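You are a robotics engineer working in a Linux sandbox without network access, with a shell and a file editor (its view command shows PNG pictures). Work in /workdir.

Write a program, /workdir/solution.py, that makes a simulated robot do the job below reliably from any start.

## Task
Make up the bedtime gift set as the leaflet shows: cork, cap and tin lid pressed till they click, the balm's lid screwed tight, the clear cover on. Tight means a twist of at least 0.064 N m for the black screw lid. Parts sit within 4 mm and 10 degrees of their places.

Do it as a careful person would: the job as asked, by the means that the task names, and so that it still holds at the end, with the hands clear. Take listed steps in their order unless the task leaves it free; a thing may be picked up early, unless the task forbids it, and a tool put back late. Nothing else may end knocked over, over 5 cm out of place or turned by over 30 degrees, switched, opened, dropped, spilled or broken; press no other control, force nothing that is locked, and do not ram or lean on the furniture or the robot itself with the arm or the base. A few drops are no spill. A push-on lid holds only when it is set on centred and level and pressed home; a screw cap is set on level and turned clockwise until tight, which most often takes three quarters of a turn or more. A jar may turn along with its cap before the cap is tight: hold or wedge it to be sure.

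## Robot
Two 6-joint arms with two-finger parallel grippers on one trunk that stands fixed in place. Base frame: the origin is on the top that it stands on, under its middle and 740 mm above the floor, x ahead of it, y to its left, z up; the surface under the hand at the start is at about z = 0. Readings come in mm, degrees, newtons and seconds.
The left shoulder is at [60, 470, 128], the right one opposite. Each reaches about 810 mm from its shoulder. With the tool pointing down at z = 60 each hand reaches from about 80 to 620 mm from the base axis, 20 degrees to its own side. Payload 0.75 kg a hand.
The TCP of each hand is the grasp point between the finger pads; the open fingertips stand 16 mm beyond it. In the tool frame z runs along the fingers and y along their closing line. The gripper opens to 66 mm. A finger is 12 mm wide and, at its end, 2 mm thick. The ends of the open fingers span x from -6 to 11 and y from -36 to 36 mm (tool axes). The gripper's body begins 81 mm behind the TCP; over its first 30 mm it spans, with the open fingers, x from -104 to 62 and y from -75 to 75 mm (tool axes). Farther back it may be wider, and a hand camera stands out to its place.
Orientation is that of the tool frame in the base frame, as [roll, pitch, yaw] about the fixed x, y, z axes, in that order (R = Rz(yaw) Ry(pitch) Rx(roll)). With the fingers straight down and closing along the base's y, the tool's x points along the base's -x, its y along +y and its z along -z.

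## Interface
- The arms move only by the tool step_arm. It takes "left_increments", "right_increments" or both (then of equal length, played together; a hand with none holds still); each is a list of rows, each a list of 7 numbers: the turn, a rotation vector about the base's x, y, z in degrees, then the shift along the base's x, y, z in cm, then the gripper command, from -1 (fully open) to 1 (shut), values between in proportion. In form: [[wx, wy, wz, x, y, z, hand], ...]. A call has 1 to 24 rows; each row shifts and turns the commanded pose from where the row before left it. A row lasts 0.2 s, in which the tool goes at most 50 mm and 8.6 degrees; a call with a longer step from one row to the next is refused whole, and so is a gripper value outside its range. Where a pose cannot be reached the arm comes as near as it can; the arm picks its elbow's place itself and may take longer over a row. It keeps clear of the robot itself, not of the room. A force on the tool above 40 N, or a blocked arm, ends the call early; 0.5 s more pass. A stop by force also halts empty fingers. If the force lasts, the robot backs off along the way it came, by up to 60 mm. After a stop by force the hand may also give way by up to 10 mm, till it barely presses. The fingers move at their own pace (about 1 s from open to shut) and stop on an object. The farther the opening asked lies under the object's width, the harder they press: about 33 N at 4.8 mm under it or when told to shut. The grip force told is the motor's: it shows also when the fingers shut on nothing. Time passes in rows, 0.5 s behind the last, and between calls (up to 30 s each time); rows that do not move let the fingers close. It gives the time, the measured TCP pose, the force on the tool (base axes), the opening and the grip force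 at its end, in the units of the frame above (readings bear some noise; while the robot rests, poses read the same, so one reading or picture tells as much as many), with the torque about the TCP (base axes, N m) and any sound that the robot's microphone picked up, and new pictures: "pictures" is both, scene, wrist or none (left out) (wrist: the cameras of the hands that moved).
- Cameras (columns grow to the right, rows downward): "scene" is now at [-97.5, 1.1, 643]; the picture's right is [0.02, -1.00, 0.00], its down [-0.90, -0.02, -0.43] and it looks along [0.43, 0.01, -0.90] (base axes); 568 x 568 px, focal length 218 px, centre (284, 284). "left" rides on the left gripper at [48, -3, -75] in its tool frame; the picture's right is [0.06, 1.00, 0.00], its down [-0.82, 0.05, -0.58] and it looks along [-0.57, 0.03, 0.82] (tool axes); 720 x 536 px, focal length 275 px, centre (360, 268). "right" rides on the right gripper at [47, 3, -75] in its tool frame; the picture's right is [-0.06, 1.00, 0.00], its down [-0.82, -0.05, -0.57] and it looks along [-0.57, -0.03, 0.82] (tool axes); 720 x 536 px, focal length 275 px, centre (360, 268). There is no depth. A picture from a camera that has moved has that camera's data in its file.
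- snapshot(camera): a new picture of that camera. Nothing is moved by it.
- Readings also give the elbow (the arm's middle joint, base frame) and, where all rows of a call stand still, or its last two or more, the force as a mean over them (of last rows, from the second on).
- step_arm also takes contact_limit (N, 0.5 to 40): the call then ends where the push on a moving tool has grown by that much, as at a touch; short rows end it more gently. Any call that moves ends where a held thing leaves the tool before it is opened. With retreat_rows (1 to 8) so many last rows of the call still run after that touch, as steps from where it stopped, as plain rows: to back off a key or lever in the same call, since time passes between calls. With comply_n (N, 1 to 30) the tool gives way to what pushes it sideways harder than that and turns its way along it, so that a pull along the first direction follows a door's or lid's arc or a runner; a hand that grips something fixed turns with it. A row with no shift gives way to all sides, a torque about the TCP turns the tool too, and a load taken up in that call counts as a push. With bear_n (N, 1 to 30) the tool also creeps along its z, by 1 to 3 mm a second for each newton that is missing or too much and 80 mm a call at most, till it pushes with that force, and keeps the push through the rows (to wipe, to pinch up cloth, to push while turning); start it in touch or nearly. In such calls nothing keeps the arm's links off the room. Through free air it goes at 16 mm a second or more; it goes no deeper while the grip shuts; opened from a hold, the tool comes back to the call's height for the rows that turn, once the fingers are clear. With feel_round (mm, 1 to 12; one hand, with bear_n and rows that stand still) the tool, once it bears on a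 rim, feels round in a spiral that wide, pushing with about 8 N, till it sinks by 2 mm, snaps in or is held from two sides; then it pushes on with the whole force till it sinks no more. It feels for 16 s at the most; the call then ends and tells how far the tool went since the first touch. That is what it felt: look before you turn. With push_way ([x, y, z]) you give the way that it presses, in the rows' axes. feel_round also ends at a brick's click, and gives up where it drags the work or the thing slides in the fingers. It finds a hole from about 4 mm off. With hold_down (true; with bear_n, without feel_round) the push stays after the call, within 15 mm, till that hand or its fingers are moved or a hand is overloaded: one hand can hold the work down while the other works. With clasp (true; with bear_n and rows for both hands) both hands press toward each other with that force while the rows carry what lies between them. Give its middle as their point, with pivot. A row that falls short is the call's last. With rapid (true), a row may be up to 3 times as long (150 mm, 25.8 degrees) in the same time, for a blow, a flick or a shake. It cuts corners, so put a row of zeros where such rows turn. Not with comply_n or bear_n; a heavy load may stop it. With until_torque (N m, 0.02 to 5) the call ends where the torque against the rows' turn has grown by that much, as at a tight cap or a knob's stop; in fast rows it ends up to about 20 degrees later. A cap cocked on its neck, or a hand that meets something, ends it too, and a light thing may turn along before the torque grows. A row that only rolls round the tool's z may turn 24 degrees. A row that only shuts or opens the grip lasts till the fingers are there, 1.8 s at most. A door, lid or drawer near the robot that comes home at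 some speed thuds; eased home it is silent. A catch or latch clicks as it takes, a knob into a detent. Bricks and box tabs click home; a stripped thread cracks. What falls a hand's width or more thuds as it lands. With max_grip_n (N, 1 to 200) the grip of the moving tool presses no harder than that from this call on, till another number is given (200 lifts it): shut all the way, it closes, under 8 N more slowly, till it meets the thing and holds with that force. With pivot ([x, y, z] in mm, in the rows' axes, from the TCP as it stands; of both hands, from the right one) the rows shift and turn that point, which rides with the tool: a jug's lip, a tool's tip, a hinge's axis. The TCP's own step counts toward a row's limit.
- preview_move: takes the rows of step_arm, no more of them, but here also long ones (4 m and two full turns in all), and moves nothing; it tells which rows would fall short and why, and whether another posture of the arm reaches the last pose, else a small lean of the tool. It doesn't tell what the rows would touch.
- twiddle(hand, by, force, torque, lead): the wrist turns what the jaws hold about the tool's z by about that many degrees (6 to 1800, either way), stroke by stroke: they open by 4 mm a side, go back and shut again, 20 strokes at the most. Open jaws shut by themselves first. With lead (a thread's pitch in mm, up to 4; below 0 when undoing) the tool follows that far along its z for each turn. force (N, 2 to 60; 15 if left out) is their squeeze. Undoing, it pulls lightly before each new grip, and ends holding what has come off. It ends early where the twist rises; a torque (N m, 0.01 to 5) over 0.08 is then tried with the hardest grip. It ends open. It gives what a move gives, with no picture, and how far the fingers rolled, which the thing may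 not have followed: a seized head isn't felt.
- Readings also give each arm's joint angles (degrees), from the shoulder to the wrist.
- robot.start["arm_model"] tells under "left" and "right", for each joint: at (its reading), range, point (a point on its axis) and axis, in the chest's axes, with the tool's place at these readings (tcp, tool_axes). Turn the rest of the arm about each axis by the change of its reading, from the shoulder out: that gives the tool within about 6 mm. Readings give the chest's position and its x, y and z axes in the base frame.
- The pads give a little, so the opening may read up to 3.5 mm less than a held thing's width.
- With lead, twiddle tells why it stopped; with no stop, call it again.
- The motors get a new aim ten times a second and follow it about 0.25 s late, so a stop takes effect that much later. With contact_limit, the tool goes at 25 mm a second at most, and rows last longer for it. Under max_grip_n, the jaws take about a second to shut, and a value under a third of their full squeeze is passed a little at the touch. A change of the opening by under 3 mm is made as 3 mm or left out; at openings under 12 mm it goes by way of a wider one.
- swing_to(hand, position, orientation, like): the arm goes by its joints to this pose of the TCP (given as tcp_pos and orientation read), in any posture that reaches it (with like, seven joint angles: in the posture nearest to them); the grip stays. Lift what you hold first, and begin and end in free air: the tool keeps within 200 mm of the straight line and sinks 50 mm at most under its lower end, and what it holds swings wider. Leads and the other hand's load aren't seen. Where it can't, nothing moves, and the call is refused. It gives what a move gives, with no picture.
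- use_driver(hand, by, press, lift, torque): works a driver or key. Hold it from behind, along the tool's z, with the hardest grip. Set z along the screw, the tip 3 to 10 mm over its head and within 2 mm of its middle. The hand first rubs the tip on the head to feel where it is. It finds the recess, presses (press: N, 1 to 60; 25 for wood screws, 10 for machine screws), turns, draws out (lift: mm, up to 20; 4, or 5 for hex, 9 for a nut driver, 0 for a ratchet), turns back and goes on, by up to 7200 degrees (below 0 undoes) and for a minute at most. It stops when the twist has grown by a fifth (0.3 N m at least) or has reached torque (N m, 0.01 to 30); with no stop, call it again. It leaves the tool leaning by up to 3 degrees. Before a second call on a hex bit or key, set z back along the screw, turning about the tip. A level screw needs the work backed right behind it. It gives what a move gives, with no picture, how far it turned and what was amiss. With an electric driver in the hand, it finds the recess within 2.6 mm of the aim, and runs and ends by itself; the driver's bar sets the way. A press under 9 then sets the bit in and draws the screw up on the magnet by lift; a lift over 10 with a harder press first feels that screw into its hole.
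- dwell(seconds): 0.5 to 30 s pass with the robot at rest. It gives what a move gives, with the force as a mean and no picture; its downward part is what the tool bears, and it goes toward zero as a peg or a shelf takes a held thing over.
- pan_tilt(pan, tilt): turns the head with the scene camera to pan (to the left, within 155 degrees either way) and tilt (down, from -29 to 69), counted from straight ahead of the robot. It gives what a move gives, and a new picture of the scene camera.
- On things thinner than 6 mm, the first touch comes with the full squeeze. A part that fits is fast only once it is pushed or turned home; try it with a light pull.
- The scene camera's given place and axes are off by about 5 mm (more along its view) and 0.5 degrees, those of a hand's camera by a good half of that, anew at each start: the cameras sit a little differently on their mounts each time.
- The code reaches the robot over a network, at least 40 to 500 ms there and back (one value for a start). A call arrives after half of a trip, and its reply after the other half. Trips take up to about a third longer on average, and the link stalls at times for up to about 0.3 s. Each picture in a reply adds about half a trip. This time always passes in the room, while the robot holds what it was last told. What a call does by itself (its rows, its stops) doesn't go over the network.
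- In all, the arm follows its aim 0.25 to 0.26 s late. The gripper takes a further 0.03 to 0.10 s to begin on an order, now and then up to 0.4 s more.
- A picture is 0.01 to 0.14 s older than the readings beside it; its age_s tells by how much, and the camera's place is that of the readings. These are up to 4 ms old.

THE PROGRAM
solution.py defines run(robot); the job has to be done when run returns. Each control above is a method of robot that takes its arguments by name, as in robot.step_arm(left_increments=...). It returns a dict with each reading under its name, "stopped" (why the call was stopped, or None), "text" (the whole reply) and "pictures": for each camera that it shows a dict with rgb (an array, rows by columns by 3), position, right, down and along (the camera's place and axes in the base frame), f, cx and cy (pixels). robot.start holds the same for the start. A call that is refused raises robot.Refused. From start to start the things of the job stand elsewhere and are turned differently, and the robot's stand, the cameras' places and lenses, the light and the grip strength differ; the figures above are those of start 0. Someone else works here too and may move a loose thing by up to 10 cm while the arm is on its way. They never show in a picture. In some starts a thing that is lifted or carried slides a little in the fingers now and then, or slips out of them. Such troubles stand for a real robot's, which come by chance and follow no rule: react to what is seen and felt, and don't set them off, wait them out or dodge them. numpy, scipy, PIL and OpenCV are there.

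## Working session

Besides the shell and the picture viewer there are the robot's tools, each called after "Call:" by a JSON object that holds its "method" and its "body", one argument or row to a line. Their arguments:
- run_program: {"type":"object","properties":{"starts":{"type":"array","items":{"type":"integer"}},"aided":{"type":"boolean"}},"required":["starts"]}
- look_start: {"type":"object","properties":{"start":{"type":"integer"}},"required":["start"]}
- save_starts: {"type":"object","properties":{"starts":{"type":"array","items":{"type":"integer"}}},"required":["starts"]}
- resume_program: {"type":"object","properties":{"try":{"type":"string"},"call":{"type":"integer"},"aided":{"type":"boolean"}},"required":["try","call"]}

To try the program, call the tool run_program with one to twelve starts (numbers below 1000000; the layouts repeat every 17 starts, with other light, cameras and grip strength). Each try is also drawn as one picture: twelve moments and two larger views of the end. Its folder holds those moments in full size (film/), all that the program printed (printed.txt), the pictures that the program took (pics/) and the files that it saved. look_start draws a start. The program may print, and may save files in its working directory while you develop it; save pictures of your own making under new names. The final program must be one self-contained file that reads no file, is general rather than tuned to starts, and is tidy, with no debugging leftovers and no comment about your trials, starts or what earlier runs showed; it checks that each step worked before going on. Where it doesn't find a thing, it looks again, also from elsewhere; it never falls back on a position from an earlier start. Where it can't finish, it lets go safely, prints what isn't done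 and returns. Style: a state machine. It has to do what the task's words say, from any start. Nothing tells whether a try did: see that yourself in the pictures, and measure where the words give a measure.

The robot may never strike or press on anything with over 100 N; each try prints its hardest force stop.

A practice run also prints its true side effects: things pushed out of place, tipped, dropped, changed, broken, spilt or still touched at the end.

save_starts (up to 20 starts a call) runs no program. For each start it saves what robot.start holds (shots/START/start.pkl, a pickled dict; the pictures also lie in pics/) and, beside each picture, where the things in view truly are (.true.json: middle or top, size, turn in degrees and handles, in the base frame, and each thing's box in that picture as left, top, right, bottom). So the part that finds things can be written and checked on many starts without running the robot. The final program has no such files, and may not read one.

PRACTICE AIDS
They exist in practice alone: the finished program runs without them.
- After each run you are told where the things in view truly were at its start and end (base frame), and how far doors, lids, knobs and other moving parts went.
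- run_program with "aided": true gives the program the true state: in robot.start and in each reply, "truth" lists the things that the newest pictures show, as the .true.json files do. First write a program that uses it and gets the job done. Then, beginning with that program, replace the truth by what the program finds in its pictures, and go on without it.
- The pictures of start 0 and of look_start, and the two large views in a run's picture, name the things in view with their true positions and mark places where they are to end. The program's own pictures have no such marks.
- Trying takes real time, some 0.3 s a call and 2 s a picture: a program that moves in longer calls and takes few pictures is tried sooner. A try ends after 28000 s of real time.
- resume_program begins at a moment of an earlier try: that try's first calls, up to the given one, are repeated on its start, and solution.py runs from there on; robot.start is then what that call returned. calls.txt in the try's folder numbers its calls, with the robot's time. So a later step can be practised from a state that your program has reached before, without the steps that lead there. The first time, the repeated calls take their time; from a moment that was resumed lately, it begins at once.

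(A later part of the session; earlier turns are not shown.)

```bash
cd /workdir; cat src/i_job.py
```

```text
# ---------------------------------------------------------------- the job

ATTEMPTS = 7  # troubles that one part may bring before the job is given up
TIGHT = 0.13  # N m beyond the wrist's friction: twice the twist that is asked for
TIP = (2.5, 0, 17.06)  # the end of the shut fingers, in the tool frame


class Job:
    """A state machine: each state does one thing, checks it, and names the next state."""

    def __init__(self, robot):
        self.robot = robot
        self.world = World(robot)
        self.to_do = list(FITS)
        self.arm = self.world.arms["left"]
        self.part = self.fit = self.plan = self.home = None
        self.shunned, self.troubles, self.fast = [], 0, False
        self.turned, self.twists = 0, [0.05, 0.05]

    def run(self, state="survey"):
        while state:
            trace_state(self, state)  #D
            try:
                state = getattr(self, state)()
            except (Trouble, self.robot.Refused) as trouble:
                print(f"{state}: {trouble}")
                note("TROUBLE", state, trouble)  #D
                self.troubles += 1
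                state = "recover" if self.troubles < ATTEMPTS else "finish" if self.troubles < ATTEMPTS + 3 else None
        print("Not done: " + ", ".join(self.to_do) if self.to_do else "The gift set is made up.")

    # ------------------------------------------------------------ states

    def survey(self):
        world = self.world
        for arm in world.arms.values():
            world.fit(arm.view(), arm.fingers, least=0.7)
        self.glance(self.robot.start, "box", *BOARDS)
        for arm in world.arms.values():
            world.scan(arm.view(), seek=False)
        for arm in world.arms.values():
            self.park(arm)
        for tilt in (60, 45):
            if not world.parts["leaflet"].trust:
                self.glance(self.robot.pan_tilt(pan=0, tilt=tilt), "leaflet", "box", *BOARDS)
        box = world.parts["box"]
        for board in [world.parts[name] for name in reversed(BOARDS) if world.parts[name].trust]:
            arm = self.nearest_idle(board.pose()[:2, 3])
            for spot in around(board, 55):
                self.look_over(arm, spot, 300)
            self.find(box)
            self.look_over(arm, box.pose()[:2, 3], 170)
        for name in FITS:
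            self.find(world.parts[name])
        return "choose"

    def choose(self):
        if not self.to_do:
            return "finish"
        self.part, self.fit = self.world.parts[self.to_do[0]], FITS[self.to_do[0]]
        self.plan, self.shunned, self.troubles, self.fast, self.turned = None, [], 0, False, 0
        return "approach"

    def approach(self):
        """Hovers over the part, and makes sure that it and its neighbours are where they were."""
        world, part = self.world, self.part
        for _ in range(4):
            self.find(world.parts["box"])
            self.find(part)
            self.plan = self.choose_grip()
            arm = self.arm = self.plan.arm
            self.take_turn(arm)
            arm.opening = self.plan.opening
            expected = part.pose()
            self.travel(arm, raised(expected @ self.plan.hold, self.clearing() + 20))
            there = part in world.scan(arm.view())
            strayed = motion(part.pose(), expected)
            free = world.terrain(part).room(apply(part.pose() @ self.plan.hold, hand_points(arm.opening)))
            if there and free and norm(strayed[:3]) < 15 and norm(strayed[3:]) < 0.2:
                return "grasp"
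        raise Trouble(f"the {part.name} is not where it seems to be")

    def grasp(self):
        world, arm, part, fit, plan = self.world, self.arm, self.part, self.fit, self.plan
        self.reach_round()
        self.home, middle = part.pose(), shift(*fit.point)
        planned = inv(plan.hold) @ middle
        astray = gap(inv(arm.pose()) @ self.home @ middle, planned) * (1, 0, 1, 0, 1, 0)
        arm.set_fingers(0, fit.force)
        note("closed", arm.width, "of", plan.width, "force", arm.squeeze)  #D
        if not self.gripping():
            raise Trouble(f"the fingers have missed the {part.name}")
        world.belief.put(part, arm.hand, nudge(planned, astray) @ inv(middle), doubt(0, 0))
        world.belief.loosen(part, self.in_fingers(0.9, 2.5 if self.large() else 0.4))
        arm.load, arm.sounds, self.turned = part, "", 0
        arm.go(raised(arm.pose(), 25), 8, look=True)
        self.check_load(arm.view())
        note("in hand vs plan", deg6(motion(inv(part.value), plan.hold)), "width", arm.width)  #D
        return "carry"

    def carry(self):
        world, arm, box = self.world, self.arm, self.world.parts["box"]
        for _ in range(3):
            self.find(box)
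            self.take_turn(arm)
            self.travel(arm, within_reach(arm, self.hand_for(self.fit.entry + 32)))
            view = arm.view()
            self.check_load(view)
            if self.check_host(view, on_plane(5, 2.5)):
                return "insert"
            box.trust = 0.0
        raise Trouble("the box is not where it seems to be")

    def insert(self):
        arm, entry = self.arm, self.fit.entry
        for attempt in range(5):
            self.line_up()
            for depth, wiggle in ((self.height() - entry + 5, 0), (6, self.shake() / 2), (9, self.shake())):
                if self.height() > entry - 3:
                    arm.sink(self.part.pose()[:3, 3], depth, wiggle)
                    note("sunk", depth, deg6(self.offset()), arm.reply[arm.side + "_force"])  #D
            for beyond in (3,) if self.fit.closure else (3, 8):
                height = self.height()
                if 1.2 < height < entry - 3:
                    if self.fit.closure:
                        arm.sink(self.part.pose()[:3, 3], height + beyond, look=True)
                    else:
                        heights = np.linspace(height, -beyond, 2 + int(height / 2.5))[1:]
                        arm.follow([self.hand_for(h) for h in heights], look=True, free=False)
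                    note("down", deg6(self.offset()), arm.reply[arm.side + "_force"])  #D
            view = arm.view()
            self.check_load(view)
            self.check_host(view, on_plane(2, 1))
            note("seen", deg6(self.offset()), "entry", entry, self.robot.told(self.part.name))  #D
            if self.seated(3):
                return "screw" if self.fit.closure == "screw" else "release"
        raise Trouble(f"the {self.part.name} does not go into its place")

    def screw(self):
        """Turns the lid clockwise till the twist has risen or the wrist can turn no farther."""
        arm, stiff = self.arm, 0
        while not self.fast and arm.rolled() < 156:
            step = 3 if stiff else 15 if self.turned < 180 else 8
            arm.roll(step)
            if not self.gripping():
                raise Trouble("the fingers have lost the screw lid")
            self.turned += step
            self.twists.append(arm.twist())
            friction = np.median(self.twists)
            stiff = stiff + 1 if arm.twist() > friction + TIGHT / 2 else 0
            note("SCREW", self.turned, "T", arm.twist(), "fr", friction, "Fz", arm.reply[arm.side + "_force"][2], "w", arm.width, self.robot.told("screw lid"), (self.robot.told("balm jar") or [0, 0])[1], (self.robot.told("box") or [0, 0])[1])  #D
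            if arm.twist() > friction + TIGHT:
                arm.play([], 3)
                self.fast = arm.twist() > friction + 0.75 * TIGHT
                note("SCREW held", arm.twist())  #D
            if stiff == 6:  # the box may be turning along
                arm.sink(self.part.pose()[:3, 3], 14)
        if self.fast and self.turned < 120:
            arm.roll(-self.turned - 15)
            self.fast, self.turned = False, 0
            raise Trouble("the screw lid is cocked on its neck")
        arm.bear(arm.q, self.part.pose()[:3, 3], 0)
        return "release"

    def regrip(self):
        """Takes hold of the screw lid anew, with the wrist turned back."""
        arm, part, plan = self.arm, self.part, self.plan
        if self.turned > 900:
            self.troubles = ATTEMPTS
            raise Trouble("the screw lid does not get tight")
        back = yaw_of(arm.pose()) + arm.rolled() + 110 - yaw_of(part.pose() @ plan.hold)
        plan.hold, arm.opening = turn("z", back) @ plan.hold, plan.opening
        self.travel(arm, raised(part.pose() @ plan.hold, 28))
        view = arm.view()
        self.check_host(view, on_plane(3, 1.5))
        self.world.fit(view, part)
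        self.reach_round()
        arm.set_fingers(0)
        note("closed", arm.width, "force", arm.squeeze, "rolled", arm.rolled())  #D
        if not self.gripping() or arm.width > plan.width + 0.5:
            raise Trouble("the fingers have missed the screw lid")
        arm.sink(part.pose()[:3, 3], 4)
        return "screw"

    def release(self):
        self.let_go()
        self.suppose_seated()
        self.world.belief.loosen(self.world.parts["box"], on_plane(3, 2.5) if self.large() else on_plane(1, 0.5))
        return "inspect"

    def inspect(self):
        """Makes sure that the part sits in its place; if it seems not to, looks from other sides too."""
        world, arm, part, box = self.world, self.arm, self.part, self.world.parts["box"]
        if self.fit.closure == "press":
            self.fast = "snap" in arm.sounds
        for aside in (0, 40, -40):
            self.find(box)
            self.take_turn(arm)
            self.suppose_seated()
            x, y, top = apply(part.pose(), (0, 0, part.shape.height))
            over = within_reach(arm, raised(part.pose() @ self.plan.hold, self.clearing()))
            self.travel(arm, overlook(arm, (x, y + aside), top + 55) if aside else over)
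            view = arm.view()
            box.trust *= self.check_host(view, on_plane(3, 1.5), least=0.5)
            there = box.trust and world.fit(view, part, doubt((3, 3, 9), (6, 7, 3 * bool(part.shape.period))))
            note("RESULT", part.name, there, deg6(self.offset()), self.robot.told(part.name), "box", self.robot.told("box"))  #D
            if there and self.seated():
                if self.fit.closure and not self.fast:
                    return "press" if self.fit.closure == "press" else "regrip"
                self.to_do.pop(0)
                return "choose"
        world.belief.hand_over(part, None)
        part.trust *= bool(there)
        raise Trouble(f"the {part.name} does not sit in its place")

    def press(self):
        """Presses a lid home with the ends of the shut fingers."""
        world, arm, part = self.world, self.arm, self.part
        facing = frame(arm.pose()[:3, :3]) @ shift(*-np.array(TIP))

        def top():
            return apply(part.pose(), (0, 0, part.shape.height))

        arm.set_fingers(0)
        arm.go(shift(*top() + (0, 0, 7)) @ facing, 8, shake=3)
        for _ in range(4):
            error = gap(shift(*top() + (0, 0, 5)) @ facing, arm.pose())
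            note("tip err", deg6(error))  #D
            if norm(error[:2]) < 1.5:
                break
            arm.correct(error)
        arm.sink(top(), apply(arm.pose(), TIP)[2] - top()[2] + 4)
        touching = arm.q
        note("touch", apply(arm.pose(), TIP) - top(), arm.reply[arm.side + "_force"])  #D
        try:
            for force in (3, 5.5, 8, 10, 12, 14, 16, 19):
                if "snap" not in arm.sounds:
                    arm.bear(touching, apply(arm.pose(), TIP), force)
                    note("press", force, apply(arm.pose(), TIP) - top(), arm.reply[arm.side + "_force"], self.robot.told(part.name))  #D
        except Trouble:
            pass
        arm.bear(touching, top(), 0)
        world.belief.loosen(part, doubt((0.5, 0.5, 2), (1, 1, 0)))
        world.belief.loosen(world.parts["box"], on_plane(1, 0.5))
        arm.go(raised(arm.pose(), 15), 8)
        arm.opening = self.plan.opening
        if "snap" not in arm.sounds:
            raise Trouble(f"the {part.name} has not clicked")
        return "inspect"

    def recover(self):
        world, arm, part = self.world, self.arm, self.part
        if not part:
            return "survey"
        arm.play([], 1)
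        if arm.load and self.turned:
            return "release"
        if arm.load and not self.gripping():
            if norm(self.offset()[:2]) < 25:
                return "release"
            world.stand(part, upright(*part.pose()[:2, 3], 0))
            part.trust, part.looks, arm.load = 0.0, part.shape, None
        if arm.load and self.troubles % 2:
            return "carry"
        if arm.load:
            self.put_back()
        elif self.plan:
            arm.set_fingers(max(arm.width, self.plan.opening))
        if part.parent:
            return "inspect"
        self.shunned += [self.plan] if self.plan else []
        return "approach"

    def finish(self):
        if self.arm.load:
            self.put_back()
        for arm in self.world.arms.values():
            self.park(arm)
        return None

    # ------------------------------------------------------------ looking

    def glance(self, reply, *names):
        """Seeks large things in a picture of the scene camera."""
        world = self.world
        view = world.scene(reply)
        for part in [world.parts[name] for name in names if not world.parts[name].trust]:
            world.search(view, [part])
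            if part.trust:
                world.belief.loosen(part, on_plane(3, 1.5))
                part.trust = FOUND

    def nearest_idle(self, spot):
        idle = [arm for arm in self.world.arms.values() if not arm.load]
        return min(idle, key=lambda arm: norm(arm.chain.shoulder[:2] - spot))

    def look_over(self, arm, spot, height):
        self.take_turn(arm)
        arm.opening = WIDEST
        self.travel(arm, overlook(arm, spot, height))
        view = arm.view()
        self.world.fit(view, arm.fingers, least=0.7)
        self.world.scan(view)

    def find(self, part):
        """Looks from ever farther afield until the part shows."""
        last = around(part, 0) + around(part, 70) if part.value is not None else []
        places = [spot for other in self.world.present() if other.name in FLATS for spot in around(other, 80)]
        table = [np.array((x, y)) for y in (450, 150, -150, -450) for x in (200, 400)]
        for spot in last + places + table:
            if part.trust:
                return
            self.look_over(self.nearest_idle(spot), spot, 240)
        if not part.trust:
            self.troubles += 3
            raise Trouble(f"the {part.name} is not to be seen")

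    def check_host(self, view, wider, least=0.45):
        """Updates the box and what bears the part in it; tells whether the box is there."""
        world, host = self.world, self.world.parts[self.fit.host]
        there = world.fit(view, world.parts["box"], wider, least=least, slack=0.3 if host.parent else 0.1)
        for part in (world.parts["foam"], host if host.name not in FLATS else None):
            if part and part.parent and part is not self.part:
                world.belief.loosen(part, on_plane(0.3, 0.15 * bool(part.shape.period)))
                world.fit(view, part)
        return there is not False

    def check_load(self, view):
        """Updates where the part sits in the fingers."""
        world, part = self.world, self.part
        if not self.gripping():
            raise Trouble(f"the {part.name} has slipped out")
        scale = self.arm.width / self.plan.width
        if self.fit.soft and self.large():
            world.belief.loosen(part, self.in_fingers(2.5, 4))
            world.fit_squash(view, part, shift(*self.fit.point), scale)
        elif self.fit.soft:
            part.looks = part.shape.squashed(inv(part.value), scale)
        world.belief.loosen(part, self.in_fingers(0.15, 0.2 if self.large() else 0.03))
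        world.fit(view, part, self.in_fingers(3.5, 4 if self.large() else 0), self.in_fingers(7, 14))

    # ------------------------------------------------------------ moving

    def travel(self, arm, goal, look=True):
        arm.follow(route(self.world, arm, goal), look)
        if arm.adrift:
            arm.anchor()

    def parking(self, arm):
        x, y, _ = arm.chain.shoulder
        return overlook(arm, (x + 270, y - 70 * np.sign(y)), 260)

    def park(self, arm):
        if norm(arm.pose()[:3, 3] - self.parking(arm)[:3, 3]) > 40 or arm.adrift:
            self.travel(arm, self.parking(arm), look=False)

    def take_turn(self, arm):
        """Gets the other arm out of this one's way."""
        for other in self.world.arms.values():
            if other is not arm:
                self.park(other)

    def choose_grip(self):
        where = self.part.pose()[:3, 3]
        for arm in sorted(self.world.arms.values(), key=lambda a: norm(a.chain.shoulder - where)):
            plan = plan_transfer(self.world, arm, self.part, self.shunned)
            if plan:
                return plan
        self.look_over(self.nearest_idle(where[:2]), where[:2], 170)
        raise Trouble(f"no grip on the {self.part.name} leaves room for the hand")

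    def reach_round(self):
        """Lowers the open fingers round the part."""
        arm, part, hold = self.arm, self.part, self.plan.hold
        arm.go(raised(part.pose() @ hold, 0.5), 12, look=True)
        if self.world.fit(arm.view(), part, on_plane(3, 3), least=0.36) is False:
            part.trust *= bool(part.parent)
            raise Trouble(f"the {part.name} is not between the fingers")
        for left in range(4, -1, -1):
            error = gap(part.pose() @ hold, arm.pose())
            miss = norm(error[:3] * (1, 1, 1 if self.fit.closure else 0.5))
            note("grip err", deg6(error), arm.reply[arm.side + "_force"])  #D
            if miss < 1.7 or not left:
                break
            if miss > 9 or (left < 3 and miss > 4):
                raise Trouble(f"the fingers do not get round the {part.name}")
            arm.correct(0.75 * error)

    def line_up(self):
        """Brings the part just over its place, so that the shoulder's arc leads into it."""
        arm, part, entry = self.arm, self.part, self.fit.entry
        watched = self.large() and not self.fit.soft
        allowed = 2.2 if len(self.fit.way) > 1 else 0.55 if watched else 0.8
        if self.height() > entry + 20:
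            arm.go(self.hand_for(entry + 14), 7)
        elif self.height() < entry + 8:
            arm.go(raised(arm.pose(), entry + 12 - self.height()), 7)
        arm.go(self.hand_for(entry + 4.5), 4, look=True, shake=self.shake())
        for attempt in range(9):
            if attempt < 2 or watched:
                view = arm.view()
                self.check_load(view)
                self.check_host(view, on_plane(2, 1))
            error, point = gap(self.target(entry), part.pose()), part.pose()[:3, 3]
            over, arc = -error[2], arm.rates(point)[:3, SHOULDER]
            error[:2] += over * arc[:2] / arc[2]
            error[5] *= bool(part.shape.period)
            note("hover", deg6(error), "over", over)  #D
            astray = norm(error[:2]) + abs(error[5]) * part.shape.radius * 0.7
            if not 1.0 < over < 9 or astray > 3.3 + allowed:
                arm.go(self.hand_for(entry + 11), 4)
                arm.go(self.hand_for(entry + 4.5), 4, look=attempt < 1 or watched, shake=self.shake())
            elif astray > allowed:
                arm.trim(point, error, self.shake(), look=attempt < 1 or watched)
            else:
                return

    def let_go(self):
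        arm, part = self.arm, self.part
        self.world.belief.hand_over(part, None)
        part.looks, arm.load = part.shape, None
        arm.set_fingers(self.plan.width + 9)

    def suppose_seated(self):
        part, fit = self.part, self.fit
        self.world.belief.put(part, self.world.parts[fit.host], fit.place @ turn("z", self.plan.spin),
                              doubt((0.6, 0.6, 0.8 + bool(fit.closure)), (1, 1, 1.5 * bool(part.shape.period))))

    def put_back(self):
        """Sets the part down where it was taken from."""
        arm, part = self.arm, self.part
        self.travel(arm, raised(self.home, 12) @ inv(part.value), look=False)
        arm.go(raised(self.home, -2) @ inv(part.value), 4, free=False)
        self.let_go()
        self.world.belief.put(part, None, self.home, doubt((3, 3, 0.5), (0.3, 0.3, 3)))

    # ------------------------------------------------------------ measures

    def seat(self):
        return self.world.parts[self.fit.host].pose() @ self.fit.place @ turn("z", self.plan.spin)

    def target(self, height):
        """The part's pose when it is so high over its place."""
        return raised(self.seat() @ self.fit.sidestep(height), height)

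    def hand_for(self, height):
        return self.target(height) @ inv(self.part.value)

    def offset(self):
        return gap(self.part.pose(), self.seat())

    def height(self):
        return self.offset()[2]

    def seated(self, leeway=0.0):
        """Whether the part is in its place; a lid that is not yet fast may stand proud."""
        offset = self.offset()
        proud = self.fit.entry - 2.5 if self.fit.closure and not self.fast else 3.0
        slant = 2 + leeway if self.large() else 8
        return norm(offset[:2]) < 3.5 + leeway and offset[2] < proud and np.degrees(norm(offset[3:5])) < slant

    def clearing(self):
        """How far the hand has to rise from its hold to be well clear of the part."""
        return self.part.shape.height - self.fit.point[2] + 32

    def large(self):
        return self.part.shape.radius > 50

    def shake(self):
        return 1.5 if self.large() else 3.0

    def gripping(self):
        arm, width = self.arm, self.plan.width
        return arm.squeeze > 3.5 and (4 if self.fit.soft else width - 6) < arm.width < width + 5

    def in_fingers(self, mm, degrees):
        """The doubt of the held part's pose, if it may have slid and turned so much in the fingers."""
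        A = adjoint(inv(self.part.value) @ shift(PAD, 0, self.fit.depth))
        return A @ doubt((mm, 0.6 * mm, mm), (0.6 * degrees, degrees, 0.6 * degrees)) @ A.T


def around(part, apart):
    """The part's middle, or two spots so far before and behind it."""
    return [part.pose()[:2, 3] + (x, 0) for x in sorted({-apart, apart})]
```

```bash
cd /workdir; cat src/d_parts.py src/g_world.py src/h_plan.py
```

```text
# ---------------------------------------------------------------- the parts of the set

def slab(colour, a, b, low, high, x=0.0, y=0.0):
    return Solid(np.vstack([oblong(a, b, z, x, y) for z in (low, high)]), colour)


def posts(a, b, low, high):
    return np.stack([oblong(a, b, low), oblong(a, b, high)], axis=1)


def roll_on(colour):
    return Shape([lathe(colour, (10, 0), (11, 1), (11, 46), (10.4, 69.4), (9.8, 70))],
                 [loop(circle(10.2, 70))])


def board(a, b):
    return Shape([slab(None, a, b, 0, BOARD_TOP)], [loop(oblong(a - 16, b - 16, BOARD_TOP))],
                 period=180, bulk=[slab(None, a, b, 0, BOARD_TOP - 3)])


def clear_cover():
    """The glass shows by its edges alone; the ribbon and the bow are solid."""
    t = np.arange(16) * np.pi / 8
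    out = (1 + np.cos(t)) / 2
    solids = [block("gold", 20, 18, 100.5, 121.3, 4.2), slab("gold", 16.2, 211, 101.4, 101.9)]
    for s in (1, -1):
        solids.append(slab("gold", 16.2, 0.5, 0, 101.9, y=s * 105.4))
        solids.append(Solid(np.vstack([
            np.c_[k * (6.8 + 5.6 * out), s * (6 + 38.2 * out), 112.3 + 7.5 * np.sin(t)]
            for k in (1, -1)]), "gold"))
    return Shape(solids, [loop(oblong(140, 209.6, 101.5)), posts(140, 209.6, 0, 101.5)],
                 period=180, bulk=solids + [slab(None, 144, 214, 0, 101.5)])


FLOOR, BOX_TOP, FOAM_TOP, BOARD_TOP = 6.0, 34.0, 20.0, 12.0

# Where the leaflet has each thing, on the foam: x to the back, y to the left.
HOLES = {"salts jar": (31, 66), "mist bottle": (34, 2), "candle tin": (30, -63),
         "purple roll-on": (-37, 76), "green roll-on": (-37, 33),
         "balm jar": (-35, -19), "tea caddy": (-35, -73)}

SHAPES = {
    "box": Shape(
        [slab(None, 148, 218, 0, FLOOR)]
        + [slab(None, 3.1, 206.4, 0, BOX_TOP, x=s * 66.65) for s in (1, -1)]
        + [slab(None, 136.4, 3.1, 0, BOX_TOP, y=s * 101.65) for s in (1, -1)],
        [loop(oblong(148, 218, z)) for z in (0, FLOOR)]
        + [loop(oblong(a, a + 70, z)) for a in (136.4, 130.2) for z in (FLOOR, BOX_TOP)]
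        + [posts(136.4, 206.4, FLOOR, BOX_TOP)], period=180),
    "foam": Shape(
        [slab(None, 128, 198, 0, FOAM_TOP)],
        [loop(oblong(128, 198, z)) for z in (0, FOAM_TOP)]
        + [loop(circle(r, FOAM_TOP, *HOLES[name])) for name, r in (
            ("salts jar", 21.6), ("mist bottle", 16.6), ("candle tin", 25.6),
            ("purple roll-on", 11.7), ("green roll-on", 11.7))]
        + [loop(oblong(37.5, 37.5, FOAM_TOP, *HOLES["balm jar"])),
           loop(oblong(41.5, 29.5, FOAM_TOP, *HOLES["tea caddy"]))], period=360),
    "cover": clear_cover(),
    "goods board": board(280, 250),
    "packaging board": board(335, 250),
    "leaflet": Shape(
        [Solid(np.vstack([oblong(1, 420, z, x) for x, z in ((-76, 0), (-73, 0), (77, 264))]), "paper")],
        period=360, bulk=[slab(None, 17, 420, 0, 29.5 * k + 25, x=17 * k - 68) for k in range(9)]),
    "salts jar": Shape([lathe("pale", (18.6, 0), (21, 2.4), (21, 51.3), (18.1, 57)),
                        lathe("pale", (18.1, 57), (18.1, 64))], [loop(circle(14.25, 64))]),
    "mist bottle": Shape([lathe("blue", (13.5, 0), (16, 2.5), (16, 66), (11.5, 72.4)),
                          lathe("gold", (9.1, 72.4), (9.1, 82.3)),
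                          lathe(None, (6, 82.3), (6, 90))], [loop(circle(6.1, 90))]),
    "candle tin": Shape([lathe("copper", (23.3, 0), (25, 1.7), (25, 41.3)),
                         lathe("copper", (23.1, 41.3), (23.1, 48))], [loop(circle(22.2, 48))]),
    "purple roll-on": roll_on("purple"),
    "green roll-on": roll_on("green"),
    "balm jar": Shape([block("yellow", 36, 36, 0, 37.2, 3.4),
                       lathe("yellow", (13.7, 37.2), (13.7, 44.5))],
                      [loop(circle(11.4, 44.5))], period=90),
    "tea caddy": Shape([block("teal", 40, 28, 0, 56, 1.5), block("metal", 39.8, 28.8, 52, 59.8, 2)],
                       [loop(oblong(37.4, 25, 60, r=1)), loop(oblong(40, 28, 50, r=1.5))]
                       + [loop(oblong(20.5, 23.3, x)[:, ::-1] + (0, 0, 32.65)) for x in (20, -20)], period=180),
    "cork": Shape([lathe("cork", (13.5, 0), (13.7, 7.3)), lathe("cork", (18.1, 7.3), (18.2, 19))],
                  [loop(circle(18.2, 19))]),
    "spray cap": Shape([lathe("white", (12.5, 0), (12.5, 24), (11.5, 25))]),
    "tin lid": Shape([lathe("copper", (25.8, 0), (25.8, 6.5), (25.2, 12.7))], [loop(circle(25.15, 12.7))]),
    "screw lid": Shape([lathe("black", (16.9, 0), (16.9, 12), (16.5, 13))], [loop(circle(16.5, 13))]),
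}

# The ranges of hue (degrees), saturation and brightness.
COLOURS = {
    "purple": ((235, 320), (0.2, 1), (0, 1)), "blue": ((200, 250), (0.15, 1), (0, 1)),
    "teal": ((150, 205), (0.2, 1), (0, 1)), "green": ((80, 155), (0.2, 1), (0, 1)),
    "yellow": ((33, 60), (0.42, 1), (0, 1)), "brown": ((22, 40), (0.4, 1), (0, 0.9)),
    "copper": ((8, 28), (0.42, 1), (0, 1)), "pink": ((-20, 22), (0.12, 0.55), (0.3, 1)),
    "white": ((0, 360), (0, 0.28), (0.45, 1)), "grey": ((0, 360), (0, 0.3), (0, 0.48)),
}

# The colours that a thing shows, and their least share of it; large and tall things come first.
TINTS = {
    "box": (("purple",), 0.3), "packaging board": (("grey",), 0.2), "goods board": (("grey",), 0.3),
    "leaflet": (("white", "pink"), 0.3), "foam": (("pink",), 0.3), "cover": (("yellow", "brown"), 0.6),
    "mist bottle": (("blue",), 0.15), "green roll-on": (("green",), 0.3),
    "purple roll-on": (("purple",), 0.3), "salts jar": (("white", "pink"), 0.5),
    "tea caddy": (("teal", "white"), 0.5), "candle tin": (("copper", "white", "green"), 0.5),
    "balm jar": (("yellow",), 0.15), "spray cap": (("white",), 0.35), "cork": (("brown",), 0.55),
    "tin lid": (("copper",), 0.6), "screw lid": (("grey",), 0.6),
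}


@lru_cache(maxsize=None)
def fingers(opening):
    """The fingers, in the tool frame, with the edges of them that the hand's camera sees."""
    blade = [(7, 0, 17.06), (-2, 0, 17.06), (7, 2.3, 17.06), (-2, 2.3, 17.06),
             (8.3, 0.4, 13), (8.3, 3.95, 13), (-3.8, 0.4, 13), (-3.8, 3.95, 13),
             (16, 4.1, -25), (16, 20.3, -25), (-17.5, 20.3, -25),
             (-24.7, 6.1, -45), (-24.7, 29, -45), (19, 6.1, -45), (19, 29, -45)]
    root = [(x, y, z) for x in (-31, 22) for y in (5, 60) for z in (-40, -81)]
    lines = [[(5.6, -0.07, 17.06), (-0.6, -0.07, 17.06)],
             [(8.3, 3.95, 13), (16, 20.31, -25)], [(-3.79, 0.39, 13), (-24.67, 6.11, -45)]]
    sides = [lambda p, s=s: (np.array(p) + (0, opening / 2, 0)) * (1, s, 1) for s in (1, -1)]
    return Shape([Solid(side(p)) for side in sides for p in (blade, root)],
                 [side(lines) for side in sides], period=360)


class Part(Body):
    def __init__(self, name, shape):
        super().__init__()
        self.name, self.shape = name, shape
        self.looks = shape  # differs from the shape while the fingers squash it
        self.trust = 0.0  # how well pictures have borne out its place; 0 if it is missing


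# ---------------------------------------------------------------- keeping track of the things

FOUND, SURE = 0.5, 0.85  # levels of trust
FLATS = {"packaging board": BOARD_TOP, "goods board": BOARD_TOP, "box": FLOOR, "foam": FOAM_TOP}
BOARDS = ("packaging board", "goods board")


def on_plane(mm, degrees):
    return doubt((mm, mm, 0), (0, 0, degrees))


def covers(part, points):
    """Which points lie over or under the part."""
    local = apply(inv(part.pose()), points)[..., :2]
    if not part.shape.period:
        return np.linalg.norm(local, axis=-1) < part.shape.radius
    return (np.abs(local) < part.shape.corners[:, :2].max(0)).all(-1)


def rides_on(body, other):
    return body.parent is not None and (body.parent is other or rides_on(body.parent, other))


def weight(match):
    """How far a match counts as a find: less if much of the thing is hidden."""
    return match.merit * min(1, 0.55 + 0.6 * match.seen)


class World:
    def __init__(self, robot):
        self.robot = robot
        self.belief = Belief()
        self.arms = {side: Arm(robot, side, self.belief) for side in ("left", "right")}
        self.head = Body()
        self.parts = {name: Part(name, SHAPES[name]) for name in TINTS}

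    def present(self):
        return [part for part in self.parts.values() if part.trust]

    def scene(self, reply):
        picture = reply["pictures"]["scene"]
        self.belief.put(self.head, None, camera_pose(picture), doubt((5, 5, 8), 0.5))
        return View(picture, self.head)

    def blockers(self, view, *left_out):
        eye = view.camera.pose()
        things = [part for part in self.present() if part.name not in BOARDS]
        things += [arm.fingers for arm in self.arms.values()]
        return ([(thing.looks, inv(thing.pose()) @ eye) for thing in things if thing not in left_out]
                + [(arm.base if arm.camera is view.camera else arm.links, eye) for arm in self.arms.values()])

    def laden(self, part):
        """The part and all that rides on it, and their shape as a whole."""
        group = [part] + [other for other in self.present() if rides_on(other, part)]
        if len(group) == 1:
            return group, part.looks
        shapes = [member.looks.mapped(inv(part.pose()) @ member.pose()) for member in group]
        return group, Shape([solid for shape in shapes for solid in shape.solids],
                            [shape.marks for shape in shapes], 360)

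    def match(self, view, part, extra=0):
        pose, covariance = self.belief.guess(part, view.camera)
        group, shape = self.laden(part) if part.name == "box" else ([part], part.looks)
        return view.match(shape, pose, covariance + extra, self.blockers(view, *group))

    def accept(self, view, part, match, slack=0.1):
        temper = np.linalg.inv(np.eye(6) + match.information @ doubt(slack, slack))
        self.belief.observe(part, view.camera, match.pose, temper @ match.information, temper @ match.pull)

    def fit(self, view, part, *doubts, least=0.45, slack=0.1):
        """Updates the part's pose from the view, allowing for the doubts if that fits better.

        Tells whether the part was there, or None if too little of it is in sight.
        """
        best, extra = self.match(view, part), 0
        for wider in doubts:
            if best.merit < 0.8 and best.seen > 0.2:
                match = self.match(view, part, wider)
                if match.merit > best.merit + 0.15:
                    best, extra = match, wider
        good = best.support > least and best.seen > 0.12
        trace_fit(self, view, part, best, extra, good, least)  #D
        if good:
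            self.belief.loosen(part, extra)
            self.accept(view, part, best, slack)
            return True
        return False if best.seen > 0.45 else None

    def fit_squash(self, view, part, axes, scale):
        """Finds how much a held part is narrowed and sheared along the y of these axes."""
        def merit(guess):
            part.looks = part.shape.squashed(axes, *guess)
            return self.match(view, part).merit

        best = max((np.array([scale, shear]) for shear in np.linspace(-0.2, 0.2, 9)), key=merit)
        for step in (0.02, 0.01, 0.005):
            best = max((best + step * np.array(way) for way in ((0, 0), (1, 0), (-1, 0), (0, 1), (0, -1))), key=merit)
        note("squash", best, "guess", scale)  #D
        part.looks = part.shape.squashed(axes, *best)

    def scan(self, view, seek=True):
        """Checks the loose things near the camera, the clearest first, and seeks the doubtful ones."""
        eye = view.camera.pose()[:3, 3]
        near = [part for part in self.present() if not part.parent and part.name != "leaflet"
                and norm(part.pose()[:3, 3] - eye) < 520]
        for part in near:
            self.belief.loosen(part, on_plane(0.2, 0.1 * bool(part.shape.period)))
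        for part in [part for part in near if not self.fit(view, part, least=0.72, slack=0.2)]:
            there = self.fit(view, part, on_plane(5, 4), slack=0.3)
            if there is False:
                part.trust = 0.0
            if not there:
                near.remove(part)
        for part in near:
            part.trust += 0.3
        self.search(view, [part for part in self.parts.values()
                           if seek and part.trust < SURE and not part.parent and part.name != "leaflet"])
        return near

    def search(self, view, parts):
        """Seeks the parts all over the view; a better find replaces a doubtful one."""
        for group in ([p for p in parts if p.shape.radius > 50], [p for p in parts if p.shape.radius <= 50]):
            finds = {part: self.best_place(view, part) for part in group}
            while finds:
                part = max(finds, key=lambda p: weight(finds[p][0]))
                match, place = finds.pop(part)
                if weight(match) > max(FOUND, part.trust):
                    self.stand(part, place)
                    self.accept(view, part, match, 0.3)
                    part.trust = weight(match)
                    for other, (_, spot) in finds.items():
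                        if spot is not None and norm(spot[:2, 3] - place[:2, 3]) < 40 + part.shape.radius:
                            finds[other] = self.best_place(view, other)

    def best_place(self, view, part):
        group, shape = self.laden(part)
        blockers = self.blockers(view, *group)
        half = 45 if part.name == "leaflet" else shape.period / 2
        yaws = np.arange(-half, half, max(3, 300 / shape.radius)) if half else [0]
        tints = TINTS[part.name] if len(group) == 1 else (("purple", "pink"), 0.15)
        spread_of = np.sqrt(self.belief.guess(view.camera, None)[1].diagonal())
        tilt = 0.3 + np.degrees(spread_of[3:].max())
        loose = doubt((30, 30, 0.5 + spread_of[:3].max()), (tilt, tilt, 20))
        base, best, place = inv(view.camera.pose()), Match(None), None
        for pose in view.sweep(shape, tints, self.spots(view, group), yaws, blockers):
            match = view.match(shape, base @ pose, view.narrowed(shape, base @ pose, loose, 2.5), blockers)
            if match.seen > 0.35 and weight(match) > weight(best):
                best, place = match, pose
        trace_search(self, view, part, best)  #D
        return best, place

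    def spots(self, view, group):
        """The free places in view where the group's first part could stand."""
        size = group[0].shape.radius
        others = [other for other in self.present() if other not in group]
        flats = [other for other in others if other.name in FLATS and group[0].name not in BOARDS
                 and other.shape.radius > size]
        levels = [0] + [flat.pose()[2, 3] + FLATS[flat.name] for flat in flats]
        found = []
        for level in {round(level) for level in levels}:
            spots = view.floor(level, 3 if size < 50 else 4)
            under = np.array([np.ones(len(spots))] + [covers(flat, spots) for flat in flats])
            found.append(spots[np.round((under.T * levels).max(1)) == level])
        spots = np.vstack(found)
        spots = spots[(np.abs(spots[:, :2] - (350, 0)) < (350 if size > 200 else 280, 600)).all(1)]
        for other in others:
            if other not in flats and (group[0].name in BOARDS) <= (other.name in BOARDS):
                spots = spots[~covers(other, spots)]
        return spots

    def stand(self, part, pose):
        """Sets the part down; one without a front is taken to face the way the goods board does."""
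        board = self.parts["goods board"]
        if board.trust and not part.shape.period:
            pose = pose @ turn("z", yaw_of(board.pose()))
        self.belief.put(part, None, pose, doubt((30, 30, 0.4), (0.1, 0.1, 20 * bool(part.shape.period))))

    def terrain(self, *left_out):
        solids = [apply(part.pose(), solid.corners) for part in self.parts.values()
                  if part.value is not None and part not in left_out for solid in part.shape.bulk]
        return Terrain(solids + [solid.corners for arm in self.arms.values() for solid in arm.base.solids])


class Terrain:
    """The height of whatever stands on the table, on a grid."""

    CELL, CORNER = 2.0, np.array([-200.0, -800.0])

    def __init__(self, solids):
        self.maps = {0: np.zeros((800, 550), np.float32)}
        for corners in sorted(solids, key=lambda c: c[:, 2].max()):
            outline = cv2.convexHull(np.int32((corners[:, :2] - self.CORNER) / self.CELL * 16))
            cv2.fillConvexPoly(self.maps[0], outline, float(corners[:, 2].max()), shift=4)

    def headroom(self, points, margin):
        """How far the points stay above everything within that margin of them."""
        if margin not in self.maps:
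            cells = 2 * round(margin / self.CELL) + 1
            disc = cv2.getStructuringElement(cv2.MORPH_ELLIPSE, (cells, cells))
            self.maps[margin] = cv2.dilate(self.maps[0], disc)
        x, y = np.clip(np.round((points[:, :2] - self.CORNER) / self.CELL), 0, (549, 799)).astype(int).T
        return (points[:, 2] - self.maps[margin][y, x]).min()

    def room(self, points):
        """The widest of a few margins that the points keep; 0 if they keep none."""
        return max([0] + [m for m in (2, 4, 8, 12) if self.headroom(points, m) > min(m, 2)])


def between(a, b, count):
    return np.linspace(np.array(a, float), np.array(b, float), count)


@lru_cache(maxsize=None)
def hand_points(opening):
    """Points on the underside of a hand, in the tool frame."""
    rails = [between(a, b, 12) for a, b in (
        ((7, 0, 17), (19, 6, -45)), ((7, 2.3, 17), (19, 29, -45)),
        ((-2, 0, 17), (-25, 6, -45)), ((-2, 2.3, 17), (-25, 29, -45)))]
    finger = np.vstack(rails + [[(x, y, -55) for x in (-25, 0, 22) for y in (15, 30, 40)]])
    finger = finger + (0, opening / 2, 0)
    body = [(x, y, -81) for x in np.linspace(-104, 62, 12) for y in np.linspace(-75, 75, 11)]
    camera = [(x, y, -70) for x in (37, 57) for y in (-12, 12)]
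    return np.vstack([finger, finger * (1, -1, 1), body, camera])


# ---------------------------------------------------------------- choosing grips and ways

PAD = 2.3  # the middle of the finger pads, along the tool's x
ALL_ROUND = range(-180, 180, 15)
SQUARE = (0, 90, 180, -90)


class Fit:
    """Where a part belongs, and how it is held on its way there.

    It ends at place on its host, which it first meets entry mm above that. The fingers close on
    the point, depth mm beyond the TCP, with at most force newtons; widths gives the part's width for
    each yaw that the hand may have. closure names the state that makes a lid fast. way lists heights
    over the place, each with the part's shift along its x and its tilt about its y there.
    """

    def __init__(self, host, place, entry, point, widths, depth=10.0, force=HARDEST, closure=None,
                 way=((0, 0, 0),)):
        self.host, self.place, self.entry = host, shift(*place), entry
        self.point, self.depth, self.force = point, depth, force
        self.widths = widths if isinstance(widths, dict) else dict.fromkeys(ALL_ROUND, widths)
        self.soft, self.closure, self.way = force < HARDEST, closure, np.array(way)

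    def sidestep(self, height):
        aside, tilt = (np.interp(height, self.way[:, 0], column) for column in self.way.T[1:])
        return shift(aside, 0, 0) @ turn("y", tilt)


def in_foam(name, height, widths):
    return Fit("foam", (*HOLES[name], 0), FOAM_TOP, (0, 0, height), widths)


def on_top(host, place, entry, height, width, closure="press", **options):
    return Fit(host, (0, 0, place), entry, (0, 0, height), width, 12.5, closure=closure, **options)


# The leaflet's steps, in their order.
FITS = {
    # Its near edge goes in first and is drawn against the wall, which squares it.
    "foam": Fit("box", (0, 0, FLOOR), BOX_TOP - FLOOR + 9, (32.5, 31.5, 10.5), {2.5: 24.7, -177.5: 24.7},
                force=12, way=((0, -3, 0), (15, -4, -3), (27, -3, -8), (30, 4, -8))),
    "salts jar": in_foam("salts jar", 36, 42),
    "mist bottle": in_foam("mist bottle", 48, 32),
    "candle tin": in_foam("candle tin", 32, 50),
    "tin lid": on_top("candle tin", 40, 8, 7.5, 52),
    "spray cap": on_top("mist bottle", 70, 12.3, 13, 25),
    "cork": on_top("salts jar", 56.7, 7.3, 14, 35, force=11),
    "balm jar": in_foam("balm jar", 31, dict.fromkeys(SQUARE, 36)),
    "tea caddy": in_foam("tea caddy", 42, {0: 28, 180: 28, 90: 40, -90: 40}),
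    "screw lid": on_top("balm jar", 37.2, 7.3, 7.5, 34, "screw"),
    "green roll-on": in_foam("green roll-on", 52, 21.5),
    "purple roll-on": in_foam("purple roll-on", 52, 21.5),
    "cover": Fit("box", (0, 0, FLOOR), BOX_TOP - FLOOR, (0, 0, 110.5), {90: 20, -90: 20}),
}


def raised(pose, height):
    return shift(0, 0, height) @ pose


def underside(shape):
    """Points that stand for the shape when it is carried over other things."""
    low, high = shape.corners.min(0), shape.corners.max(0)
    if shape.radius < 40:
        return shape.corners
    return np.array([(x, y, 0) for x in np.linspace(low[0], high[0], 9)
                     for y in np.linspace(low[1], high[1], 13)])


class Plan:
    """hold: the hand's pose on the part; spin: the part's yaw in its place."""

    def __init__(self, arm, hold, spin, width):
        self.arm, self.hold, self.spin, self.width = arm, hold, spin, width
        self.opening = min(width + 17, WIDEST)


def plan_transfer(world, arm, part, shunned):
    """The best way for this arm to hold the part, other than the shunned ones; None if there is none."""
    fit = FITS[part.name]
    terrain = world.terrain(part)
    seat = world.parts[fit.host].pose() @ fit.place
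    turning = fit.closure == "screw"
    options = []
    for yaw, width in fit.widths.items():
        for lean in (0,) if turning else (0, 7, 14, 21, 28, 35, -7, -14, -21, -28):
            hold = (upright(*fit.point, yaw) @ turn("y", -lean) @ DOWN
                    @ shift(0 if turning else -PAD, 0, -fit.depth))
            pick = part.pose() @ hold
            at_pick = terrain.room(apply(pick, hand_points(Plan(arm, hold, 0, width).opening)))
            if not at_pick or arm.chain.stretch(raised(pick, 90)) > 0.985:
                continue
            tried = sum(plan.arm is arm and norm(motion(hold, plan.hold)[3:]) < 0.3 for plan in shunned)
            for spin in wrap(np.arange(0, 360, part.shape.period or 15)):
                place = seat @ turn("z", spin) @ hold
                stretch = arm.chain.stretch(raised(place, min(fit.entry, 28) + 40))
                at_place = stretch < 0.985 and terrain.room(apply(place, hand_points(width + 8)))
                if at_place:
                    label_astray = (fit.host == "foam") * (5 * (spin != 0) + abs(spin) / 45)
                    cost = (abs(lean) / 7 + 12 / at_pick + 12 / at_place + 60 * max(0, stretch - 0.94)
                            + 0.7 * (awkward(arm, pick) + awkward(arm, place)) + label_astray + 3 * tried)
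                    options.append((cost, pick, place, Plan(arm, hold, spin, width)))
    for cost, pick, place, plan in sorted(options, key=lambda option: option[0])[:80]:
        if all(arm.solve(pose, margin=10) is not None for pose in (pick, place)):
            note("plan", arm.side, part.name, "cost", cost, "yaw", yaw_of(pick @ DOWN), yaw_of(place @ DOWN), "lean", tilt_of(pick @ DOWN), "spin", plan.spin, "stretch", arm.chain.stretch(place))  #D
            return plan
    return None


def awkward(arm, pose):
    """0 with the hand's camera on the side of the shoulder, 2 with it on the far side."""
    out = pose[:2, 3] - arm.chain.shoulder[:2]
    return 1 + pose[:2, 0] @ out / norm(out) / max(norm(pose[:2, 0]), 0.3)


def overlook(arm, spot, height):
    """A pose from which the hand's camera sees that spot."""
    x, y = out = np.asarray(spot[:2]) - arm.chain.shoulder[:2]
    at = arm.chain.shoulder[:2] + out * np.clip(norm(out), 230, 540) / norm(out)
    return within_reach(arm, upright(*at, height, np.degrees(np.arctan2(y, x))) @ DOWN)


def within_reach(arm, pose):
    """The pose, with the fingers leaning outward if the arm is too short otherwise."""
    out = np.r_[pose[:2, 3] - arm.chain.shoulder[:2], 0]
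    lean = np.r_[0, 0, 0, np.cross(out, (0, 0, 1)) / norm(out) * np.radians(2)]
    for _ in range(25):
        if arm.chain.stretch(pose) < 0.988:
            break
        pose = nudge(pose, lean)
    return pose


def route(world, arm, goal):
    """Poses that lead up, over everything in the way and down to the goal."""
    start, end = arm.pose(), arm.solve(goal)
    if end is None:
        raise Trouble(f"the {arm.side} arm cannot reach where it has to go")
    first, last = (q + arm.joints.error_at(q) for q in (arm.q, end))
    way = gap(goal, start)
    turned = max(norm(way[3:]), abs((last - first)[[0, 5]] @ (1, -1)) if abs(last[5] - first[5]) > 2 else 0)
    count = int(max(norm(way[:2]) / 36, np.degrees(turned) / 7)) + 1
    shares = np.array([0] + eased(count))
    poses = [frame(arm.chain.forward(first + (last - first) * s)[0][:3, :3], start[:3, 3] + way[:3] * s)
             for s in shares]
    points = hand_points(round(max(arm.width, arm.opening)))
    if arm.load:
        points = np.vstack([points, apply(arm.load.value, underside(arm.load.shape))])
    terrain = world.terrain(arm.load)
    needed = np.array([p[2, 3] + max(0, 16 - terrain.headroom(apply(p, points), 18)) for p in poses])
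    heights = np.minimum(np.maximum.accumulate(needed), np.maximum.accumulate(needed[::-1])[::-1])
    heights = np.maximum(heights, np.maximum(np.r_[heights[0], heights[:-1]], np.r_[heights[1:], heights[-1]]) - 12)
    heights = np.max(heights[:, None] - 30 * np.abs(np.subtract.outer(*[np.arange(len(poses))] * 2)), axis=0)
    over = [within_reach(arm, raised(p, h - p[2, 3])) for p, h in zip(poses, heights)]
    up = arm.line(start, over[0], 22) if heights[0] > start[2, 3] + 2 else []
    down = arm.line(over[-1], goal, 22) if heights[-1] > goal[2, 3] + 2 else [goal]
    return up + over[1:] + down
```

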